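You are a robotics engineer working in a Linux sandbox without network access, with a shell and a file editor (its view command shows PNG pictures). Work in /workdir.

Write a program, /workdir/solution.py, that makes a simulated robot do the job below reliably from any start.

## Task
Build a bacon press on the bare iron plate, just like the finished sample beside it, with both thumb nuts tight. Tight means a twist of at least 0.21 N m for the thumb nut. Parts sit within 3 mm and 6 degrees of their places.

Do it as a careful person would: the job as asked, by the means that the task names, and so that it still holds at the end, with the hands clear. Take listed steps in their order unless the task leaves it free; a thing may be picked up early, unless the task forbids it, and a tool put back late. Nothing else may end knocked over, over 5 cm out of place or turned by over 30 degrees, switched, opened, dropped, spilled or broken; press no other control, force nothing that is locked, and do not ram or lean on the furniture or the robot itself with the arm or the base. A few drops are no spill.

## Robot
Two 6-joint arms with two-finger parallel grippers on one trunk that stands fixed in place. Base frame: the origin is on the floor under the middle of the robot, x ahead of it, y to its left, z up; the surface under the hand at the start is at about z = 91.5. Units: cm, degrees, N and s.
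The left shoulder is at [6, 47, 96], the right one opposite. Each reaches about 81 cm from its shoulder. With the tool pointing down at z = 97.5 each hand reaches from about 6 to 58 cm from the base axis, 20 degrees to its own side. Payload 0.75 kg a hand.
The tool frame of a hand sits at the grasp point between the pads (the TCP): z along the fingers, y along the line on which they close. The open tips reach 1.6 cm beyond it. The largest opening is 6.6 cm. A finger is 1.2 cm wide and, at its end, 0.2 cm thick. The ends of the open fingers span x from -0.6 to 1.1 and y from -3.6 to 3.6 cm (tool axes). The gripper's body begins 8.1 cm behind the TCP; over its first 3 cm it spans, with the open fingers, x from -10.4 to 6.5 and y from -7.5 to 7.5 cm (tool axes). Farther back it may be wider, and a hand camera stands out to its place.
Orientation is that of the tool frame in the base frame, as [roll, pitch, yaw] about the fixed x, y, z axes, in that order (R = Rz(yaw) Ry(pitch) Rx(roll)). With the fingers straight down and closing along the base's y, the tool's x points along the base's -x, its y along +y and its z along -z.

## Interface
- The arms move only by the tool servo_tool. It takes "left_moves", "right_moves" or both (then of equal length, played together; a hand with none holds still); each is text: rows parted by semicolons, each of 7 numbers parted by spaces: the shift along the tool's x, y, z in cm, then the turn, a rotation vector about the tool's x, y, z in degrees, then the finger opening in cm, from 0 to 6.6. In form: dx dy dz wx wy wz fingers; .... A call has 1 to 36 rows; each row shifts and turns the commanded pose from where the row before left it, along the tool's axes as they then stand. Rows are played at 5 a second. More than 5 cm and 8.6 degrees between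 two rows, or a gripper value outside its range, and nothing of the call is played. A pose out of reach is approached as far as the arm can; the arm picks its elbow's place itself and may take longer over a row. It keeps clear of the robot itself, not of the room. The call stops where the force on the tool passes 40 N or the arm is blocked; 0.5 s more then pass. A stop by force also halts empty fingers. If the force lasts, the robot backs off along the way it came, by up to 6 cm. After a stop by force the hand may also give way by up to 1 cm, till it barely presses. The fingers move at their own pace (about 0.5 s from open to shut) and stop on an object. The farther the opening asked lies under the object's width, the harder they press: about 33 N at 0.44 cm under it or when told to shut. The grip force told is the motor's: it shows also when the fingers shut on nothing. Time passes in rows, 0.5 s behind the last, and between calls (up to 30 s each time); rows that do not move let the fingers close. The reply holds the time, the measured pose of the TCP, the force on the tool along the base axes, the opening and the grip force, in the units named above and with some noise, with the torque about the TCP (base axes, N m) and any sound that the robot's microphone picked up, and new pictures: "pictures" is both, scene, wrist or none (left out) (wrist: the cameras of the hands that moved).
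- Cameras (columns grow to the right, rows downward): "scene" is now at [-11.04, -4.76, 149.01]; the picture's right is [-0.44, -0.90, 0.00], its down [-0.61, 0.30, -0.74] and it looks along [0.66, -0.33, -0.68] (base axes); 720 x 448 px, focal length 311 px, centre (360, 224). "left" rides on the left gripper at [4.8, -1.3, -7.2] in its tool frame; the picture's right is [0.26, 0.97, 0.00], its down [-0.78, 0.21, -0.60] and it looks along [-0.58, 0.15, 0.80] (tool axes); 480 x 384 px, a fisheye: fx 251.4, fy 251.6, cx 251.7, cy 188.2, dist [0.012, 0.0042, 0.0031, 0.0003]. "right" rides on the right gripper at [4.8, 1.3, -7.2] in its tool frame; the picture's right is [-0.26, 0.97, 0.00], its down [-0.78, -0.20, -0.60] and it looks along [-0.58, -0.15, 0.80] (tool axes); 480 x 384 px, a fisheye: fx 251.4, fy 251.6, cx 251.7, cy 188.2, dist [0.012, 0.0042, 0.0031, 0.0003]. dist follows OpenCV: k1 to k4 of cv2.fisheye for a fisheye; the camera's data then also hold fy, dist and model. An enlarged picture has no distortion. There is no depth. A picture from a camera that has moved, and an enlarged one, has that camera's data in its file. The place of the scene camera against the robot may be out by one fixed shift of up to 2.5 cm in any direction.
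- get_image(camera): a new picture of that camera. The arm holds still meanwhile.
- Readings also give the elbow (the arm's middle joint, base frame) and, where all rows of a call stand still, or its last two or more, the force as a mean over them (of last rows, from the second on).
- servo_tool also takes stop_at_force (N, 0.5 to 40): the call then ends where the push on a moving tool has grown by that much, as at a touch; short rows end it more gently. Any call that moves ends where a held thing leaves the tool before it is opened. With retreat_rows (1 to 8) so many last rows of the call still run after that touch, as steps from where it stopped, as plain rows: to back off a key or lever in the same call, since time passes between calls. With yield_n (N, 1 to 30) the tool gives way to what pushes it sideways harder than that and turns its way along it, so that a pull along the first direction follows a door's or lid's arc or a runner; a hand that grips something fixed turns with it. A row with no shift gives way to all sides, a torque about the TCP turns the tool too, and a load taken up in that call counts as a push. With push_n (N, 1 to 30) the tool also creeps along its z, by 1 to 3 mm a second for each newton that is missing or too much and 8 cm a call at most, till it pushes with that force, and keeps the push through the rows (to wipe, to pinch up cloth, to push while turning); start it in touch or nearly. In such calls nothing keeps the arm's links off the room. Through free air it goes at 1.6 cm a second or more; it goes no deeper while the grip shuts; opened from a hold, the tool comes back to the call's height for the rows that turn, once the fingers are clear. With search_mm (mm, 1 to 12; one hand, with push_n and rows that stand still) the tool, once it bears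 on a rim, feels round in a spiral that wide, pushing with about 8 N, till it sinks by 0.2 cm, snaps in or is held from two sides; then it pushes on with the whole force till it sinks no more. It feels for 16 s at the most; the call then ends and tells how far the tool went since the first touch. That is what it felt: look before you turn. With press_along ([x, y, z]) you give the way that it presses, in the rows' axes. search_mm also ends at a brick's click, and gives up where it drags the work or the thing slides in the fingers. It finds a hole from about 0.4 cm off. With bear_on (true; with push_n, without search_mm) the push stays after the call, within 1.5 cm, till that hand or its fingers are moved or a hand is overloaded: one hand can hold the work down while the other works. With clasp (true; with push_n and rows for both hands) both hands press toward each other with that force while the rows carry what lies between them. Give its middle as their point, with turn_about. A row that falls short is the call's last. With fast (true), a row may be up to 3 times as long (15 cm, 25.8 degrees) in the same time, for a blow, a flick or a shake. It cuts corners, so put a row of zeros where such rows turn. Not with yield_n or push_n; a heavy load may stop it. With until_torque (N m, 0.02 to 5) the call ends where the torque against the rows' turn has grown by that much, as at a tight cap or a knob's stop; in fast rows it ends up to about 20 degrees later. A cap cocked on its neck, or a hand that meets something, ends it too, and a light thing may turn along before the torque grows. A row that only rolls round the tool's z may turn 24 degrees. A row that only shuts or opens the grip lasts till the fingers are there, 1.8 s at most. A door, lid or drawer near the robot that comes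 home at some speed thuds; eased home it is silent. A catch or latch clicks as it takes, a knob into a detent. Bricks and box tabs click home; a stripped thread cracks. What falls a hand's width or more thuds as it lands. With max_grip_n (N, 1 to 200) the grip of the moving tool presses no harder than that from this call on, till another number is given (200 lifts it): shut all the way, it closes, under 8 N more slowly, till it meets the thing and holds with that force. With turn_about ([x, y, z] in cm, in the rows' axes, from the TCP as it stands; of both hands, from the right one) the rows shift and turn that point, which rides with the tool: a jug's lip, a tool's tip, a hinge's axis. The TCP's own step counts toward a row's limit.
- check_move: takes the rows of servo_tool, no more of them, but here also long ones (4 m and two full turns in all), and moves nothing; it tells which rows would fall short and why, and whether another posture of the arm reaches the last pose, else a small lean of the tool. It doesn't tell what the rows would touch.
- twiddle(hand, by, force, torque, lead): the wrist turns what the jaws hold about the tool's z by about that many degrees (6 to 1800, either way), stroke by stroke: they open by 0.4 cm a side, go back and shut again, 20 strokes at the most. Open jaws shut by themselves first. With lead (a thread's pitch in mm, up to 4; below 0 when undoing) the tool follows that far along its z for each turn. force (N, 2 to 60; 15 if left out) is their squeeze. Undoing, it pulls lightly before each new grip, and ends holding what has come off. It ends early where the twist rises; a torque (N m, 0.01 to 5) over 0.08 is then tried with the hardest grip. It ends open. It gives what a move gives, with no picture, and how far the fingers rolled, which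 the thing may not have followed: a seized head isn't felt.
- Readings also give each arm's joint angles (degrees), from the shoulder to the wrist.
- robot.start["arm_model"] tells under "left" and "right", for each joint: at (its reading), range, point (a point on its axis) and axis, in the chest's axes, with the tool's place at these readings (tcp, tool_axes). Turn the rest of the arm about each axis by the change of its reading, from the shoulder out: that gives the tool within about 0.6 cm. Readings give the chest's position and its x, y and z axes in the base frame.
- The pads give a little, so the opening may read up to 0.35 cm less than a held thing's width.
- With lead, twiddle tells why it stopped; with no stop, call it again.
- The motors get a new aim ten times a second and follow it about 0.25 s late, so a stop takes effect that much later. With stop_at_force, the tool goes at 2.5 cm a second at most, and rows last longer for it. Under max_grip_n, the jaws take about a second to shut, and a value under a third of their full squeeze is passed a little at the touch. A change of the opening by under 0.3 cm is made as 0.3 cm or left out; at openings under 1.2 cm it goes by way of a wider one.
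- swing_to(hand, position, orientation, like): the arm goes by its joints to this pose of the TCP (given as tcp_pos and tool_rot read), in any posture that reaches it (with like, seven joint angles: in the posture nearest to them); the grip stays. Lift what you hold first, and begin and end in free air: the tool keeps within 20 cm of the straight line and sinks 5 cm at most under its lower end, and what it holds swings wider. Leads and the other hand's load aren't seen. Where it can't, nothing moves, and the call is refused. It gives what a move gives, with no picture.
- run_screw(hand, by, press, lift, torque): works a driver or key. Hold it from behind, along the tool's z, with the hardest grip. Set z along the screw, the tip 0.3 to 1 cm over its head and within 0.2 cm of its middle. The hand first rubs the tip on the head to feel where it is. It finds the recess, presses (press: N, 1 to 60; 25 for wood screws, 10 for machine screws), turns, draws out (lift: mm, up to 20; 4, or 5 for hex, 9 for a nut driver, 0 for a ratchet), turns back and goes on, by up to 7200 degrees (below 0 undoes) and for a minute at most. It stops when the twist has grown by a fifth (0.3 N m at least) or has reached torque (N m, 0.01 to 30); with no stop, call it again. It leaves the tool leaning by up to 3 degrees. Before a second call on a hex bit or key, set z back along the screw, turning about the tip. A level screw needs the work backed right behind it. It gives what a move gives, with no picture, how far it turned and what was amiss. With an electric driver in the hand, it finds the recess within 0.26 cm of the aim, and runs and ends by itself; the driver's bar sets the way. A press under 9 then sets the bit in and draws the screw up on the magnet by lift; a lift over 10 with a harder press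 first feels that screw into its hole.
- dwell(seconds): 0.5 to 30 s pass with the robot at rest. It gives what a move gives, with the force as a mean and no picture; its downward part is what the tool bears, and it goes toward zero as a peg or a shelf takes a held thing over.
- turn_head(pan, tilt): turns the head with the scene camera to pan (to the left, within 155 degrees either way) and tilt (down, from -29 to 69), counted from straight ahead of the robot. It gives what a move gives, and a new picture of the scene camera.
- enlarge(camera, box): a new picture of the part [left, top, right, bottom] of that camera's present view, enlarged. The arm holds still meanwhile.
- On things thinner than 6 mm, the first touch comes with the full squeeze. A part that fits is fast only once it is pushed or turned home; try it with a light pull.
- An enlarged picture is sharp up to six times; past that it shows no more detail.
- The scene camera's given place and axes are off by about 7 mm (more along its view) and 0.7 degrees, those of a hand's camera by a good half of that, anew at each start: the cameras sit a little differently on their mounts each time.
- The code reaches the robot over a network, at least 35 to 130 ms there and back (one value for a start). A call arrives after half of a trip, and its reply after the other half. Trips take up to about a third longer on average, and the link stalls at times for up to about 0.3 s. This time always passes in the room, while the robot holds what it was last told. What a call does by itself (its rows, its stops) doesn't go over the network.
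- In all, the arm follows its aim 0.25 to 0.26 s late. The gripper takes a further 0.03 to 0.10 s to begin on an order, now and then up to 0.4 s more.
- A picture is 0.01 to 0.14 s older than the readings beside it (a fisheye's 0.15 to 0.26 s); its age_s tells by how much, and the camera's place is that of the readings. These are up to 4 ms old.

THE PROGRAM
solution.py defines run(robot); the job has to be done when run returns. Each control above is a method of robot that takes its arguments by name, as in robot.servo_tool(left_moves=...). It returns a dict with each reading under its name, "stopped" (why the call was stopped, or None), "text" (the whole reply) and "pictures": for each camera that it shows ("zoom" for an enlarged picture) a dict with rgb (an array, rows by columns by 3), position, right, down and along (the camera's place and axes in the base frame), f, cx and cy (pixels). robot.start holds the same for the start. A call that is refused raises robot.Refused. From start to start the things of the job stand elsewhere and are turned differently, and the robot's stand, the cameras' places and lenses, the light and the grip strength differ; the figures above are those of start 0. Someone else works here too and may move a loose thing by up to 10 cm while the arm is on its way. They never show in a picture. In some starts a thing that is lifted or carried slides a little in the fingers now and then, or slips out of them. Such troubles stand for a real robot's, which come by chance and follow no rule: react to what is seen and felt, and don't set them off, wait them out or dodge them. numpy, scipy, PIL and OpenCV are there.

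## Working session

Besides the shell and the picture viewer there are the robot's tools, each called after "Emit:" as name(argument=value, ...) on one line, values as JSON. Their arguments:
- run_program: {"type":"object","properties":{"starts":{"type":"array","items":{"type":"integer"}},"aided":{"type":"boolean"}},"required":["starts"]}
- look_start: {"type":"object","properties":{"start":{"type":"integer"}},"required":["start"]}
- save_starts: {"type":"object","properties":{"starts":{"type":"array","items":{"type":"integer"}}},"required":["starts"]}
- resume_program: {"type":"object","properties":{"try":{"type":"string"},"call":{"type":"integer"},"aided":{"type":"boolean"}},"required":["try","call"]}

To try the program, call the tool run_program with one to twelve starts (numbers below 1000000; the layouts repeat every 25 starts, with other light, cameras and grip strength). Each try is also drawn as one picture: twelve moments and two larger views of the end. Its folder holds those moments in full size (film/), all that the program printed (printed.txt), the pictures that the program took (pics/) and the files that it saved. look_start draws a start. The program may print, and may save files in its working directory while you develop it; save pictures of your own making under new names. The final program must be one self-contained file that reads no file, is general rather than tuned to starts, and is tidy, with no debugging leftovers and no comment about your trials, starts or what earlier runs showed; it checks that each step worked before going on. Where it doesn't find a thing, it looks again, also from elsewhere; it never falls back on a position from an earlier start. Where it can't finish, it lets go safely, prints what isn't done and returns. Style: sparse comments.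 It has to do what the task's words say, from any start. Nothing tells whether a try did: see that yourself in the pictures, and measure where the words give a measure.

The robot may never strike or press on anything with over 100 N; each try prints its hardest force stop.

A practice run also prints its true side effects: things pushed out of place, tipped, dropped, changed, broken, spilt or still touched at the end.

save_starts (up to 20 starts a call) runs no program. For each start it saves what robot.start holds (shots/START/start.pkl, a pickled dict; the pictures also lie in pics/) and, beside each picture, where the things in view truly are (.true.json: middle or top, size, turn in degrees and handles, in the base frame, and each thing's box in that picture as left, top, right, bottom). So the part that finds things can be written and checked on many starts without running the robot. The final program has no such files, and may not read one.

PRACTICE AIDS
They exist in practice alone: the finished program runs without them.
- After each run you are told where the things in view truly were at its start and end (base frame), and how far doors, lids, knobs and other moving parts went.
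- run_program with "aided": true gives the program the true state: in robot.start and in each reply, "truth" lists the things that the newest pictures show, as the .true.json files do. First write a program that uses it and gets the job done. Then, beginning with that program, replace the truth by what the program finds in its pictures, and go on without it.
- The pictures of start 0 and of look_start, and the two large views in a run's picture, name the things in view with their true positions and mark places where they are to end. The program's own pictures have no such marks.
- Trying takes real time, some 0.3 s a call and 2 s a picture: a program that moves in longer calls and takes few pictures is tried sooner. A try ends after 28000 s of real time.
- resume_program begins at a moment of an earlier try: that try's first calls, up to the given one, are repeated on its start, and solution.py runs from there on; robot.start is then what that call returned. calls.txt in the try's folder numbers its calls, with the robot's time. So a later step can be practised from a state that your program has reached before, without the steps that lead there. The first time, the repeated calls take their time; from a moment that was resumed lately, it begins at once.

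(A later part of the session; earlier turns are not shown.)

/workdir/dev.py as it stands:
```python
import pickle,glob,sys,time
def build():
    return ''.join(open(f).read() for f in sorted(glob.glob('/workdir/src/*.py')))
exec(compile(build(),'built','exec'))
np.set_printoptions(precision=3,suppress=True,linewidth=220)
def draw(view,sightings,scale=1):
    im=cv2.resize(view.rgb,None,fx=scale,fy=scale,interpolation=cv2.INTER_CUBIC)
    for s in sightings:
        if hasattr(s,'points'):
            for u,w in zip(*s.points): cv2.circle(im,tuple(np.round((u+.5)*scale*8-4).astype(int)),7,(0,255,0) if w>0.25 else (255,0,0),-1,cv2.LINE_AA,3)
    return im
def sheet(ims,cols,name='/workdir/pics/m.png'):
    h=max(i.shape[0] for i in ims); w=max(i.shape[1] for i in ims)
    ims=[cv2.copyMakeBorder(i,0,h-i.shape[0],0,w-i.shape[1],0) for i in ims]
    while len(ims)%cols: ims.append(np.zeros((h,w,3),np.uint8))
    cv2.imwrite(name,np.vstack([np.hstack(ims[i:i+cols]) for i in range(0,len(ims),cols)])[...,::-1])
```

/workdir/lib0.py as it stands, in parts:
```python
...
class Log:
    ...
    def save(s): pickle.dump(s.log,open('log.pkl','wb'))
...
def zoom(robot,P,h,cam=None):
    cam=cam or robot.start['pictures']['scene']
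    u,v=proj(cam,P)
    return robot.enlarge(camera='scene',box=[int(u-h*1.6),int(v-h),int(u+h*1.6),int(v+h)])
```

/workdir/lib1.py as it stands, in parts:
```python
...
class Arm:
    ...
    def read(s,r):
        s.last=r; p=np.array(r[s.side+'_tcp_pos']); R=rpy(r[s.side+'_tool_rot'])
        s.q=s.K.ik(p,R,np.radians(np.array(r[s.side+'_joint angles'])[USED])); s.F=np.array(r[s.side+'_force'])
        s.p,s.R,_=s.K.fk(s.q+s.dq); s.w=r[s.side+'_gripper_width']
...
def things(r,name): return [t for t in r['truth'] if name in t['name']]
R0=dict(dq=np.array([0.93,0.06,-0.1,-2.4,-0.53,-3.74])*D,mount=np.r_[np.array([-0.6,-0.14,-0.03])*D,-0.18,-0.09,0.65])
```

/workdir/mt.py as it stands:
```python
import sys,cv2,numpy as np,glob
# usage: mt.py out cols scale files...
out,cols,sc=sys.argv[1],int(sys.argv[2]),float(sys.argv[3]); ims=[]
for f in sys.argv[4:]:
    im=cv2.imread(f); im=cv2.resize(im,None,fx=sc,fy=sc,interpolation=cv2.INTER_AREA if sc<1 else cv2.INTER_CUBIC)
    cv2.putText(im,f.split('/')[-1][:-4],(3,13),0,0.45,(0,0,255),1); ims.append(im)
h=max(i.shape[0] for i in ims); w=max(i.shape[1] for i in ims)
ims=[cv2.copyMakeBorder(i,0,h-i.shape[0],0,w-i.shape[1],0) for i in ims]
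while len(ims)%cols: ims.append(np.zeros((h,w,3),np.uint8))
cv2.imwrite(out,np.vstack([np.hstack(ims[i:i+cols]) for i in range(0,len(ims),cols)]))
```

```bash
cd /workdir; grep -v '^left_\|^chest\|^head' runs/009_start0/printed.txt | cut -c1-230 | head -90
```

```text
r 2.0 to [ 36. -26. 108.] err [ 0.02 -0.16 -0.13] [-0.32  0.62  0.15] qe [-0.27  0.3  -0.12  0.08  0.51 -0.42] sg [-1.  1.  1.  1. -1. -1.] F [-4.1 -2.4  0.8] w 6.6 0.1  2.3
r 3.1 to [ 36.02 -26.16 107.87] err [ 0.11  0.06 -0.01] [ 0.16 -0.26  0.01] qe [-0.01  0.04 -0.03 -0.02 -0.3  -0.02] sg [-0.09  0.53  0.6   0.46 -0.6  -0.1 ] F [2.7 1.9 3.5] w 6.6 0.2  1.1
r 4.2 to [ 39.85 -27.56 106.  ] err [0.06 0.14 0.21] [ 0.24 -0.22 -0.02] qe [ 0.09  0.03 -0.45  0.1   0.1   0.11] sg [-1.    1.   -1.    0.21 -1.   -1.  ] F [-11.1  -6.4  -5.2] w 4.51 0.0  1.5
r 5.6 to [ 39.85 -27.56  98.  ] err [-0.12 -0.1   0.02] [ 0.19 -0.02  0.11] qe [-0.11 -0.36  0.44  0.16 -0.19 -0.27] sg [-1.    1.    1.   -0.1  -1.   -0.22] F [1.3 1.2 5.9] w 4.51 0.2  1.9
see spacer [ 39.65 -27.76  91.54] [ 0.17  0.32 -0.24] score 0.59
   truth [('steel spacer', [40.0, -38.7, 93.2], 83.0, 0), ('steel spacer', [39.4, -27.7, 93.2], -180.0, 0)]
r 7.1 to [ 39.85 -27.62  95.3 ] err [ 0.03 -0.02 -0.12] [-0.05 -0.08 -0.29] qe [-0.    0.08  0.12 -0.09 -0.24  0.31] sg [ 1.  1.  1. -1. -1.  1.] F [-1.1 -0.1  3. ] w 4.51 0.1  1.8
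r 8.1 to [ 39.85 -27.62  95.  ] err [-0.02  0.02 -0.02] [ 0.03 -0.01  0.13] qe [ 0.03 -0.01  0.05  0.02 -0.06 -0.1 ] sg [ 0.6   1.    1.   -0.39 -1.   -1.  ] F [1.8 0.7 6.2] w 4.51 0.1  1.2
r 9.6 grip 0 at [ 39.83 -27.6   94.91] F [-4.6 -3.4  2.3] w 1.78 32.6 
r 10.7 to [ 39.83 -27.6   97.91] err [ 0.06 -0.05  0.06] [-0.11  0.06 -0.03] qe [-0.07  0.09 -0.24 -0.07  0.26 -0.03] sg [ 0.25 -1.   -1.   -0.29  1.    0.45] F [ 1.5  2.1 -7.8] w 1.78 32.4  2.0
see spacer [ 39.69 -27.74  94.65] [0.22 0.13 0.41] score 0.58
   truth [('steel spacer', [40.0, -38.7, 93.2], 83.0, 0), ('steel spacer', [39.4, -27.7, 96.3], -180.0, 0)]
in hand [0.25 0.   3.48] [0.21 0.05 3.32] [0.22 0.13 0.41]
r 12.5 to [ 39.9  -27.65 108.  ] err [-0.02  0.04 -0.04] [-0.05 -0.02  0.02] qe [ 0.09 -0.    0.07 -0.06 -0.06  0.07] sg [ 0.1   1.   -1.    0.02  1.    0.08] F [-12.5  -7.   -8.8] w 1.78 32.8  3.7
r 13.9 to [ 43.46 -19.54 107.32] err [-0.05  0.11 -0.07] [-0.11 -0.01  0.37] qe [ 0.18  0.07  0.01 -0.09 -0.03 -0.21] sg [ 1.  1. -1.  1.  1.  1.] F [-15.7 -11.8 -11. ] w 1.78 32.8  3.0
see plate [ 43.81 -14.83  91.57] [0.09 0.02 0.06] score 0.53
   truth [('bacon press plate', [43.5, -14.9, 96.9], -96.0, 0)]
r 15.3 to [ 43.65 -19.6  106.19] err [ 0.02  0.13 -0.05] [-0.08  0.11 -0.14] qe [ 0.11  0.33 -0.43  0.    0.23  0.25] sg [-1.  -1.   1.   0.6 -1.   0.6] F [15.4 10.7  6.7] w 1.78 33.4  2.1
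r 16.3 to [ 43.65 -19.6  106.19] err [ 0.03  0.05 -0.11] [-0.13  0.19 -0.24] qe [ 0.02  0.3  -0.25  0.01  0.19  0.26] sg [-1.   -1.    1.    0.35 -1.   -1.  ] F [15.9 12.3  6.7] w 1.78 32.9  2.2
r 17.3 to [ 43.65 -19.6  106.19] err [ 0.03  0.02 -0.26] [-0.13  0.19 -0.23] qe [-0.    0.21  0.17  0.01 -0.15  0.23] sg [-0.6  -1.    1.    0.16 -1.   -1.  ] F [18.3 13.3  7.2] w 1.78 32.6  2.7
r 18.3 to [ 43.65 -19.6  106.19] err [ 0.04  0.01 -0.11] [-0.04  0.04  0.27] qe [-0.01  0.12  0.03 -0.01 -0.09 -0.28] sg [-0.34 -1.   -1.    0.06  1.   -1.  ] F [ 3.3  1.5 -6. ] w 1.78 33.1  2.0
r 19.4 to [ 43.65 -19.6  105.79] err [-0.   -0.03 -0.01] [ 0.02 -0.07 -0.29] qe [-0.02 -0.11  0.19 -0.02 -0.15  0.27] sg [-0.15 -1.    1.    0.09 -1.    1.  ] F [ 6.   4.5 -1.5] w 1.78 32.9  1.8
r 20.4 to [ 43.66 -19.6  105.49] err [-0.09  0.05 -0.16] [0.04 0.08 0.14] qe [ 0.08 -0.13  0.52  0.08 -0.35 -0.05] sg [-0.02 -0.53  1.    0.14 -1.   -1.  ] F [14.9 11.   6.7] w 1.78 33.2  1.9
r 21.3 to [ 43.66 -19.6  105.19] err [-0.07  0.03 -0.08] [-0.01  0.16  0.05] qe [ 0.05 -0.01  0.18  0.09 -0.03  0.  ] sg [-1.    1.    1.   -0.24 -1.   -0.46] F [4.  3.4 5.6] w 1.78 32.8  2.1
r 22.3 to [ 43.66 -19.6  104.89] err [-0.06  0.01 -0.25] [-0.01  0.15 -0.  ] qe [ 0.02 -0.07  0.58  0.08 -0.39  0.03] sg [-1.   -1.    1.   -0.49 -1.   -0.29] F [16.8 14.2  5.4] w 1.78 33.0  2.9
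r 23.3 to [ 43.66 -19.6  104.59] err [-0.08  0.04 -0.19] [0.04 0.07 0.12] qe [ 0.07 -0.12  0.56  0.07 -0.4  -0.05] sg [-0.6  -0.56  1.   -0.6  -1.   -0.27] F [13.9 11.7  6.2] w 1.78 33.0  2.9
r 24.3 to [ 43.66 -19.6  104.09] err [-0.09  0.05 -0.18] [-0.07  0.24  0.05] qe [ 0.08  0.04  0.28  0.09 -0.09  0.03] sg [-1.   -0.26  1.   -0.6  -1.   -0.02] F [12.6 10.3  6.4] w 1.78 32.8  2.6
   truth [('steel spacer', [40.0, -38.7, 93.2], 83.0, 0), ('steel spacer', [43.1, -19.6, 102.2], -180.0, 0)]
   truth [('bacon press plate', [43.5, -14.9, 96.9], -96.0, 0)]
r 25.6 to [ 43.51 -19.47 102.89] err [-0.01 -0.03 -0.04] [-0.12 -0.06 -0.35] qe [ 0.03 -0.06  0.16 -0.13 -0.08  0.37] sg [ 1.   -1.    1.   -0.36 -1.    1.  ] F [16.4 10.8  4. ] w 1.78 33.0  2.8
r 27.4 to [ 43.51 -19.47 100.89] err [ 0.01 -0.06 -0.15] [-0.09 -0.13  0.33] qe [-0.01 -0.09  0.42 -0.15 -0.38 -0.34] sg [-1.   -0.21  1.    1.   -1.   -1.  ] F [11.4  9.1  4.1] w 1.78 33.1  4.1
r 29.4 to [ 43.52 -19.47  98.89] err [-0.03 -0.06  0.36] [ 0.05  0.05 -0.06] qe [-0.06 -0.18 -0.41  0.07  0.61 -0.01] sg [-0.2  1.   1.   1.  -1.   1. ] F [3.  2.1 5.5] w 1.78 32.9  5.1
r 31.1 to [ 43.52 -19.47  96.89] err [-0.05 -0.03  0.1 ] [ 0.12 -0.02  0.01] qe [-0.03 -0.21  0.13  0.08 -0.01 -0.05] sg [ 1.    1.    1.    0.09 -1.    0.13] F [2.8 0.9 5.4] w 1.78 32.8  4.1
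r 32.0 grip 4 at [ 43.41 -19.45  96.84] F [5.1 2.4 5.1] w 3.98 0.1 
   truth [('steel spacer', [40.0, -38.7, 93.2], 83.0, 0), ('steel spacer', [43.1, -19.5, 94.4], -180.0, 0)]
   truth [('bacon press plate', [43.5, -14.9, 96.9], -96.0, 0)]
r 33.7 to [ 43.41 -19.45 106.  ] err [ 0.01  0.1  -0.14] [ 0.18 -0.12 -0.21] qe [ 0.06 -0.07  0.38  0.08 -0.52  0.28] sg [ 0.01  1.   -1.    0.02  1.   -0.04] F [-13.5 -10.7  -7.6] w 3.98 0.1  1.8
r 35.3 to [ 34. -26. 106.] err [ 0.08 -0.06  0.15] [ 0.31 -0.17 -0.34] qe [-0.23 -0.16 -0.1   0.14 -0.07  0.11] sg [ 1.   -1.    1.   -0.06 -1.    1.  ] F [12.4  7.1  6.2] w 3.98 0.1  3.4
r 36.4 to [ 34.08 -26.06 106.15] err [-0.02 -0.   -0.04] [ 0. -0.  0.] qe [ 0.02 -0.03  0.11  0.   -0.08  0.02] sg [ 0.6  -0.56  0.6  -0.6  -0.53  0.4 ] F [7.8 4.9 2.6] w 3.98 0.1  1.5
r 37.4 to [ 34.05 -24.76 106.  ] err [-0.06  0.03  0.1 ] [ 0.18 -0.31  0.16] qe [ 0.13 -0.29  0.16 -0.05 -0.23 -0.03] sg [ 1.  1. -1. -1.  1.  1.] F [-9.3 -7.4 -6.6] w 4.49 0.0  1.4
r 39.0 to [ 34.05 -24.76  96.1 ] err [ 0.08 -0.05  0.23] [-0.06  0.12 -0.21] qe [-0.15 -0.   -0.47  0.03  0.6   0.05] sg [-1.    1.    1.   -0.1  -1.    0.13] F [0.6 1.9 5.9] w 4.49 0.1  2.2
see nut [ 33.87 -24.97  91.6 ] [ 0.12  0.1  -0.15] score 0.47
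   truth [('walnut grip', [47.5, -32.3, 92.5], -88.0, 0), ('thumb nut', [33.8, -9.4, 92.2], -110.0, 0), ('thumb nut', [33.6, -24.9, 92.2], -91.0, 0)]
r 40.4 to [ 34.08 -24.83  93.75] err [ 0.01  0.02 -0.06] [-0.04  0.03  0.09] qe [ 0.03  0.11 -0.03 -0.01 -0.03 -0.06] sg [ 1.    1.    1.   -0.12 -1.   -1.  ] F [2.2 0.5 5.2] w 4.49 0.1  2.0
r 41.4 to [ 34.08 -24.83  93.45] err [-0.07  0.   -0.13] [-0.    0.18  0.21] qe [ 0.02  0.09  0.15  0.12 -0.1  -0.24] sg [ 0.53  1.    1.   -0.03 -1.   -0.5 ] F [-1.9 -1.5  1.8] w 4.49 0.0  1.6
r 42.4 grip 0 at [ 34.   -24.8   93.29] F [1.1 1.6 4.5] w 2.73 33.2 
r 43.4 to [ 34.   -24.8   96.29] err [0.1  0.05 0.18] [ 0.07 -0.09 -0.13] qe [-0.04  0.01 -0.38 -0.    0.26  0.09] sg [ 0.13 -1.   -1.   -0.5   1.    0.35] F [ 0.8 -0.1 -8.3] w 2.73 32.7  2.6
see nut [ 33.91 -24.81  94.81] [ 0.85  0.46 -0.28] score 0.46
   truth [('walnut grip', [47.5, -32.3, 92.5], -88.0, 0), ('thumb nut', [33.8, -9.4, 92.2], -110.0, 0), ('thumb nut', [33.7, -24.8, 95.4], -91.0, 1)]
in hand [0.19 0.   1.82] [0.18 0.06 1.66] [ 0.85  0.46 -0.28]
r 45.3 to [ 34.1  -24.76 106.  ] err [-0.11 -0.1  -0.1 ] [ 0.04 -0.09 -0.02] qe [-0.01 -0.34  0.61 -0.03 -0.36  0.01] sg [ 0.05 -1.   -1.   -0.06  1.   -0.02] F [-0.4  0.6 -7.6] w 2.73 32.8  3.9
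r 46.9 to [ 43.48 -19.5  105.73] err [-0.01  0.04 -0.2 ] [-0.06  0.25  0.21] qe [ 0.    0.16  0.14  0.1  -0.06 -0.2 ] sg [-1.    1.   -1.    0.02  1.   -1.  ] F [-16.2 -11.1  -8.8] w 2.73 33.3  4.4
see plate [ 43.81 -14.83  91.59] [-0.09  0.01 -0.06] score 0.45
   truth [('bacon press plate', [43.5, -14.9, 96.9], -96.0, 0)]
r 48.2 to [ 43.5  -19.5  104.55] err [ 0.05  0.03 -0.07] [-0.17  0.41  0.09] qe [-0.05  0.49 -0.64  0.11  0.58 -0.13] sg [-0.6 -1.   1.  -1.  -1.   1. ] F [15.8 10.9  6.5] w 2.73 33.3  2.1
r 49.2 to [ 43.5  -19.5  104.55] err [ 0.1   0.06 -0.3 ] [-0.08  0.08 -0.37] qe [-0.01  0.32  0.09 -0.01 -0.29  0.37] sg [ 1.  -1.   1.  -1.  -1.   0.6] F [17.3 12.   5.9] w 2.73 32.4  2.0
r 50.2 to [ 43.5  -19.5  104.55] err [ 0.01  0.02 -0.  ] [-0.19  0.26 -0.21] qe [ 0.01  0.32 -0.5   0.01  0.5   0.22] sg [ 0.6  -1.   -1.   -0.57  1.   -1.  ] F [-0.6 -0.2 -7.5] w 2.73 33.0  2.2
r 51.3 to [ 43.5  -19.5  104.15] err [ 0.    0.03 -0.14] [-0.04  0.01 -0.04] qe [ 0.04  0.05  0.2  -0.03 -0.22  0.08] sg [ 0.3  -1.    1.   -0.36 -1.   -1.  ] F [18.7 13.   6.6] w 2.73 33.2  2.1
r 52.2 to [ 43.5  -19.5  103.85] err [ 0.    0.03 -0.04] [-0.04  0.01  0.07] qe [ 0.04  0.07 -0.03 -0.03 -0.01 -0.03] sg [-1.  -1.   1.  -0.1 -1.  -0.6] F [16.9 11.9  5.7] w 2.73 33.4  3.0
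r 53.2 to [ 43.5  -19.5  103.55] err [ 0.01 -0.01 -0.05] [-0.13 -0.05  0.1 ] qe [ 0.04  0.02  0.06 -0.13 -0.04 -0.07] sg [-1.   -1.    1.    0.06 -1.   -0.26] F [16.3 10.5  6.8] w 2.73 32.6  2.5
   truth [('walnut grip', [47.5, -32.3, 92.5], -88.0, 0), ('thumb nut', [33.8, -9.4, 92.2], -110.0, 0), ('thumb nut', [43.1, -19.5, 102.4], -92.0, 0)]
   truth [('bacon press plate', [43.6, -14.8, 96.9], -96.0, 0)]
clock: 84.8
right_tcp_pos: [43.15, -19.78, 101.86]
right_tool_rot: [-177.0, -0.2, 39.6]
right_force: [4.9, 7.1, 6.4]
right_ft_torque: [-0.24, 0.29, 0.02]
right_gripper_width: 2.35
right_grasp_force: 12.2
right_joint angles: [34.9, 20.4, 0.0, 70.1, 3.0, 89.5, 175.3]
right_elbow: [19.11, -37.81, 122.11]
fingers rolled: 153.0
strokes: 5
stopped: the arm has no room for the strokes 62.86975145339966
[ 43.38 -19.73 101.84]
   truth [('walnut grip', [47.5, -32.3, 92.5], -88.0, 0), ('thumb nut', [33.8, -9.4, 92.2], -110.0, 0), ('thumb nut', [43.2, -19.6, 102.4], 119.0, 0)]
   truth [('bacon press plate', [43.6, -14.9, 96.9], -95.0, 0)]
clock: 116.4
right_tcp_pos: [43.19, -19.97, 101.5]
right_tool_rot: [-175.7, -0.1, 38.7]
right_force: [0.4, 4.2, 2.9]
right_ft_torque: [-0.12, 0.08, 0.0]
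right_gripper_width: 2.27
right_grasp_force: 12.5
right_joint angles: [34.2, 20.3, 0.0, 70.9, 4.3, 89.0, 175.3]
right_elbow: [19.3, -38.0, 122.1]
fingers rolled: 3.0
strokes: 3
stopped: the arm has no room for the strokes 54.14664268493652
[ 43.41 -19.92 101.46]
```

View /workdir/runs/009_start0/film.png

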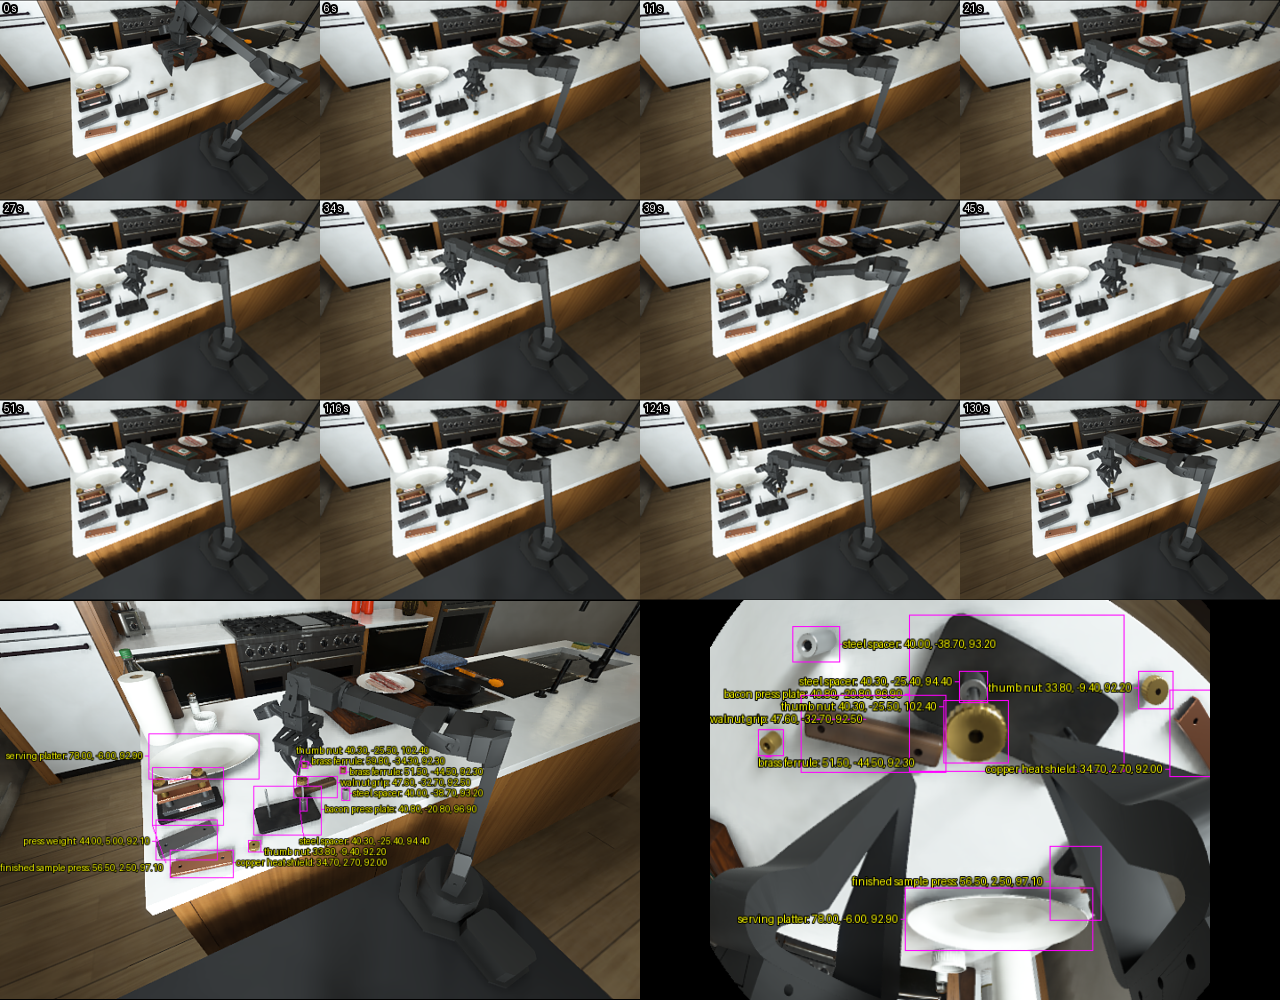

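```bash
cd /workdir && cat runs/009_start0/calls.txt | cut -c1-150 | tail -28; ls runs/009_start0/pics/*.png | tail -14; python3 mt.py pics/m.png 4 0.55 $(ls runs/009_start0/pics/*.png | tail -12)
```

```text
44 42.4 s servo_tool
45 43.4 s servo_tool
46 43.4 s enlarge
47 45.3 s servo_tool
48 46.9 s servo_tool
49 46.9 s enlarge
50 47.1 s enlarge
51 47.2 s enlarge
52 48.2 s servo_tool
53 49.2 s servo_tool
54 50.2 s servo_tool
55 50.3 s enlarge
56 51.3 s servo_tool
57 52.2 s servo_tool
58 53.2 s servo_tool
59 53.3 s enlarge
60 84.8 s twiddle
61 84.8 s enlarge
62 84.9 s enlarge
63 116.4 s twiddle
64 116.4 s enlarge
65 117.4 s servo_tool
66 123.6 s servo_tool
67 125.0 s servo_tool
68 127.2 s servo_tool
69 127.3 s enlarge
70 128.3 s servo_tool
71 129.5 s servo_tool
runs/009_start0/pics/032_zoom.png
runs/009_start0/pics/039_zoom.png
runs/009_start0/pics/043_zoom.png
runs/009_start0/pics/048_zoom.png
runs/009_start0/pics/053_zoom.png
runs/009_start0/pics/057_zoom.png
runs/009_start0/pics/058_zoom.png
runs/009_start0/pics/059_zoom.png
runs/009_start0/pics/063_zoom.png
runs/009_start0/pics/068_zoom.png
runs/009_start0/pics/071_zoom.png
runs/009_start0/pics/072_zoom.png
runs/009_start0/pics/075_zoom.png
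runs/009_start0/pics/081_zoom.png
```

View /workdir/pics/m.png

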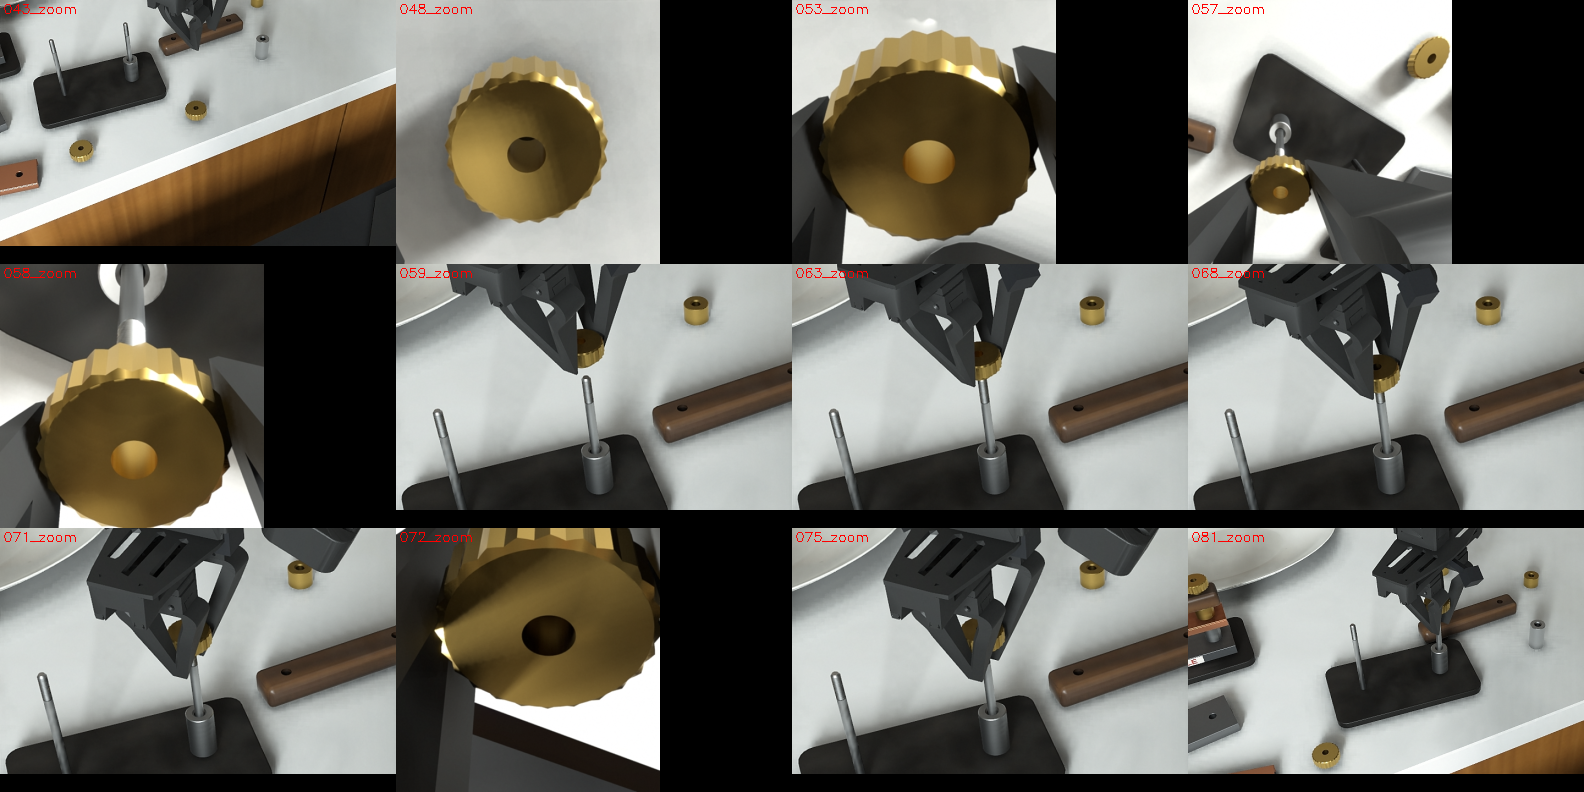

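```bash
cd /workdir && cat > solution.py <<'EOF'
import sys; sys.path.insert(0,'/workdir')
from lib2 import *
def run(robot):
    robot=Log(robot); A=Arm1(robot,'right',**R0)
    cam=pickle.load(open('/workdir/runs/009_start0/log.pkl','rb'))[0][2]['pictures']['scene']
    def rows(rs,**k):
        r=robot.servo_tool(right_moves=';'.join(' '.join('%.3f'%v for v in x) for x in rs),**k); A.read(r)
        print(r['clock'],A.p,A.q/DEG,'F',A.F,'T',r['right_ft_torque'],'w',A.w,r['right_grasp_force'],r['stopped'],r.get('sound'),'%.1f'%r['_t']); return r
    def roll(a,w,dz=0,**k):
        n=int(np.ceil(abs(a)/23.9)); return rows([[0,0,dz/n,0,0,a/n,w]]*n,**k)
    def peek(): 
        r=zoom(robot,[43.1,-19.5,102],14,cam); print('   ',[(t['centre'],t['yaw'],t['tilt']) for t in things(r,'nut')+things(r,'plate')])
    try:
        peek()
        rows([[0,0,0.2,0,0,0,0]]); peek()
        rows([[0,0,0.2,0,0,0,0]]); peek()
        roll(165,0); peek()
        rows([[0,0,-0.3,0,0,0,0]]); peek()
        for i in range(5):
            rows([[0,0,0,0,0,0,4.0]]); roll(-330,4.0); rows([[0,0,0,0,0,0,0]]); roll(330,0,0.08,until_torque=0.3); peek()
    finally: robot.save()
EOF
```

```text
(no output)
```

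Emit:
resume_program(try="009_start0", call=58, aided=true)

```text
start 0: the program ran to its end; ended at 103 s after 34 calls; force stops 0; side effects: bp nut1 is still touched; picture: runs/010_start0/film.png
truly, at the start (base frame, cm): bacon press plate middle [43.5, -14.9, 96.9], turned -96.0 degrees; press weight middle [44.0, 5.0, 92.1], turned -83.0 degrees; copper heat shield middle [34.7, 2.7, 92.0], turned -102.0 degrees; walnut grip middle [47.5, -32.3, 92.5], turned -88.0 degrees; steel spacer middle [40.0, -38.7, 93.2], turned 83.0 degrees; brass ferrule middle [51.5, -44.5, 92.3], turned -129.0 degrees; steel spacer middle [39.4, -27.7, 93.2], turned -180.0 degrees; brass ferrule middle [59.8, -34.3, 92.3], turned 13.0 degrees; thumb nut middle [33.8, -9.4, 92.2], turned -110.0 degrees; thumb nut middle [33.6, -24.9, 92.2], turned -91.0 degrees
truly, at the end (base frame, cm): bacon press plate middle [43.6, -14.8, 96.9], turned -96.0 degrees; press weight middle [44.0, 5.0, 92.1], turned -83.0 degrees; copper heat shield middle [34.7, 2.7, 92.0], turned -102.0 degrees; walnut grip middle [47.5, -32.3, 92.5], turned -88.0 degrees; steel spacer middle [40.0, -38.7, 93.2], turned 83.0 degrees; brass ferrule middle [51.5, -44.5, 92.3], turned -129.0 degrees; steel spacer middle [43.1, -19.5, 94.4], turned -180.0 degrees; brass ferrule middle [59.8, -34.3, 92.3], turned 13.0 degrees; thumb nut middle [33.8, -9.4, 92.2], turned -110.0 degrees; thumb nut middle [43.1, -19.5, 101.9], turned -114.0 degrees; finished sample press middle [56.5, 2.5, 97.1], turned -90.0 degrees; serving platter middle [78.0, -6.0, 92.9], turned -90.0 degrees
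-19.61 103.78] [  35.35   20.49   66.19    2.19   92.9  -159.97] F [ 6.6  3.6 -0.3] T [0.01, 0.12, 0.02] w 2.71 32.8 None None 1.9
75.7 [ 43.41 -19.59 103.7 ] [ 35.33  20.47  66.38   2.32  92.73 169.39] F [5.8 4.1 1.1] T [-0.15, 0.0, 0.01] w 2.68 33.0 None None 7.3
    [([47.5, -32.3, 92.5], -88.0, 0), ([33.8, -9.4, 92.2], -110.0, 0), ([43.2, -19.5, 102.2], 159.0, 0), ([43.7, -14.8, 96.9], -95.0, 0)]
76.8 [ 43.42 -19.61 103.71] [ 35.31  20.43  66.41   2.31  92.7  170.16] F [6.4 4.  1.8] T [0.05, 0.09, 0.02] w 3.98 0.1 None None 1.2
80.2 [ 43.37 -19.59 103.73] [  35.32   20.39   66.44    2.41   92.75 -159.29] F [4.2 3.8 0.4] T [-0.04, 0.08, -0.03] w 3.98 0.1 None None 3.7
81.2 [ 43.38 -19.6  103.74] [  35.36   20.37   66.44    2.28   92.73 -159.97] F [2.1 2.3 1.1] T [-0.05, 0.12, 0.04] w 2.68 32.9 None None 2.0
84.6 [ 43.39 -19.6  103.69] [ 35.38  20.41  66.48   2.22  92.67 169.23] F [12.3  9.   8. ] T [-0.39, 0.06, -0.01] w 2.66 32.7 None None 7.6
    [([47.5, -32.3, 92.5], -88.0, 0), ([33.8, -9.4, 92.2], -110.0, 0), ([43.2, -19.5, 102.1], -172.0, 0), ([43.6, -14.8, 96.9], -96.0, 0)]
85.6 [ 43.38 -19.6  103.69] [ 35.34  20.38  66.53   2.31  92.64 170.  ] F [9.3 7.  4.6] T [-0.13, 0.29, 0.04] w 3.96 0.0 None None 1.5
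89.0 [ 43.39 -19.55 103.66] [  35.32   20.38   66.59    2.47   92.48 -159.5 ] F [6.3 5.  1.1] T [-0.05, 0.05, -0.01] w 3.96 0.1 None None 3.6
90.0 [ 43.4  -19.59 103.65] [  35.29   20.28   66.77    2.44   92.33 -159.84] F [9.9 6.4 5.2] T [-0.05, 0.37, 0.05] w 2.66 32.7 None None 2.6
93.6 [ 43.35 -19.6  103.62] [ 35.41  20.31  66.76   2.22  92.47 169.65] F [-2.9 -3.1 -0.4] T [-0.04, -0.34, 0.04] w 2.66 33.1 None None 8.2
    [([47.5, -32.3, 92.5], -88.0, 0), ([33.8, -9.4, 92.2], -110.0, 0), ([43.1, -19.5, 102.0], -143.0, 0), ([43.6, -14.8, 96.9], -96.0, 0)]
94.6 [ 43.33 -19.58 103.64] [ 35.4   20.31  66.73   2.32  92.51 169.85] F [-6.4 -4.  -5.3] T [0.11, -0.32, -0.01] w 3.96 0.0 None None 1.4
98.1 [ 43.41 -19.6  103.61] [  35.32   20.23   66.92    2.3    92.16 -159.62] F [5.8 4.2 2.2] T [0.0, 0.03, 0.0] w 3.96 0.0 None None 5.2
99.1 [ 43.41 -19.61 103.61] [  35.3    20.3    66.81    2.34   92.31 -159.94] F [2.7 3.1 0.1] T [-0.05, -0.17, -0.03] w 2.66 33.5 None None 1.9
102.5 [ 43.32 -19.61 103.51] [ 35.38  20.25  67.06   2.32  92.26 169.31] F [-1.9 -1.3 -0.4] T [-0.13, -0.05, 0.05] w 2.66 33.0 None None 7.9
    [([47.5, -32.3, 92.5], -88.0, 0), ([33.8, -9.4, 92.2], -110.0, 0), ([43.1, -19.5, 101.9], -114.0, 0), ([43.6, -14.8, 96.9], -96.0, 0)]
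```

```bash
cd /workdir; cat runs/010_start0/printed.txt | cut -c1-200 | head -20; python3 mt.py pics/m.png 5 0.44 $(ls runs/010_start0/pics/*zoom.png | tail -10)
```

```text
    [([47.5, -32.3, 92.5], -88.0, 0), ([33.8, -9.4, 92.2], -110.0, 0), ([43.1, -19.5, 102.4], -92.0, 0), ([43.6, -14.8, 96.9], -96.0, 0)]
54.1 [ 43.5  -19.53 103.49] [35.37 21.29 65.5   2.24 93.56  4.87] F [17.9 11.9  6.7] T [-0.24, 0.34, 0.02] w 2.73 33.6 None None 2.0
    [([47.5, -32.3, 92.5], -88.0, 0), ([33.8, -9.4, 92.2], -110.0, 0), ([43.1, -19.5, 102.4], -92.0, 0), ([43.6, -14.8, 96.9], -96.0, 0)]
55.0 [ 43.5  -19.53 103.48] [35.38 21.05 65.89  2.21 93.12  4.86] F [18.1 11.3  7.6] T [-0.2, 0.31, 0.05] w 2.73 33.0 None None 1.8
    [([47.5, -32.3, 92.5], -88.0, 0), ([33.8, -9.4, 92.2], -110.0, 0), ([43.1, -19.5, 102.4], -92.0, 0), ([43.6, -14.8, 96.9], -96.0, 0)]
57.0 [ 43.34 -19.76 103.44] [ 35.23  20.72  66.48   2.27  93.18 169.3 ] F [ 3.9  1.4 -0.6] T [0.11, -0.1, 0.03] w 2.73 33.6 None None 4.9
    [([47.5, -32.3, 92.5], -88.0, 0), ([33.8, -9.4, 92.2], -110.0, 0), ([43.3, -19.4, 102.4], 103.0, 0), ([43.7, -14.8, 96.9], -95.0, 0)]
57.9 [ 43.31 -19.76 103.45] [ 35.26  20.73  66.45   2.25  93.29 169.73] F [ -9.9  -7.9 -16.4] T [0.23, -0.29, 0.01] w 2.73 33.4 None None 1.8
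    [([47.5, -32.3, 92.5], -88.0, 0), ([33.8, -9.4, 92.2], -110.0, 0), ([43.3, -19.4, 102.4], 103.0, 0), ([43.7, -14.8, 96.9], -95.0, 0)]
59.2 [ 43.3  -19.69 103.53] [ 35.28  20.67  66.39   2.39  93.22 169.76] F [-2.9 -2.8 -6.4] T [0.04, -0.2, -0.03] w 4.03 0.1 None None 2.1
62.6 [ 43.31 -19.64 103.77] [  35.33   20.57   66.08    2.36   93.36 -159.16] F [-2.2 -0.9 -5.3] T [0.08, -0.11, -0.01] w 4.03 0.0 None None 5.4
63.5 [ 43.32 -19.65 103.79] [  35.31   20.6    66.      2.36   93.45 -159.88] F [-4.3 -3.4 -3.7] T [0.11, -0.28, -0.04] w 2.73 33.6 None None 2.2
66.9 [ 43.35 -19.74 103.72] [ 35.26  20.56  66.2    2.23  93.32 169.14] F [3.8 2.  0.5] T [-0.28, -0.12, 0.01] w 2.71 33.5 None None 8.2
    [([47.5, -32.3, 92.5], -88.0, 0), ([33.8, -9.4, 92.2], -110.0, 0), ([43.2, -19.5, 102.3], 132.0, 0), ([43.7, -14.8, 96.9], -95.0, 0)]
68.0 [ 43.35 -19.72 103.73] [ 35.28  20.56  66.17   2.23  93.32 169.86] F [ 2.1  1.4 -0.1] T [-0.18, 0.2, 0.06] w 4.0 0.1 None None 1.5
71.4 [ 43.37 -19.59 103.78] [  35.34   20.51   66.16    2.35   93.04 -159.46] F [8.9 7.5 4.2] T [-0.21, 0.24, 0.06] w 4.0 0.1 None None 4.9
72.4 [ 43.43 -19.61 103.78] [  35.35   20.49   66.19    2.19   92.9  -159.97] F [ 6.6  3.6 -0.3] T [0.01, 0.12, 0.02] w 2.71 32.8 None None 1.9
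75.7 [ 43.41 -19.59 103.7 ] [ 35.33  20.47  66.38   2.32  92.73 169.39] F [5.8 4.1 1.1] T [-0.15, 0.0, 0.01] w 2.68 33.0 None None 7.3
    [([47.5, -32.3, 92.5], -88.0, 0), ([33.8, -9.4, 92.2], -110.0, 0), ([43.2, -19.5, 102.2], 159.0, 0), ([43.7, -14.8, 96.9], -95.0, 0)]
76.8 [ 43.42 -19.61 103.71] [ 35.31  20.43  66.41   2.31  92.7  170.16] F [6.4 4.  1.8] T [0.05, 0.09, 0.02] w 3.98 0.1 None None 1.2
```

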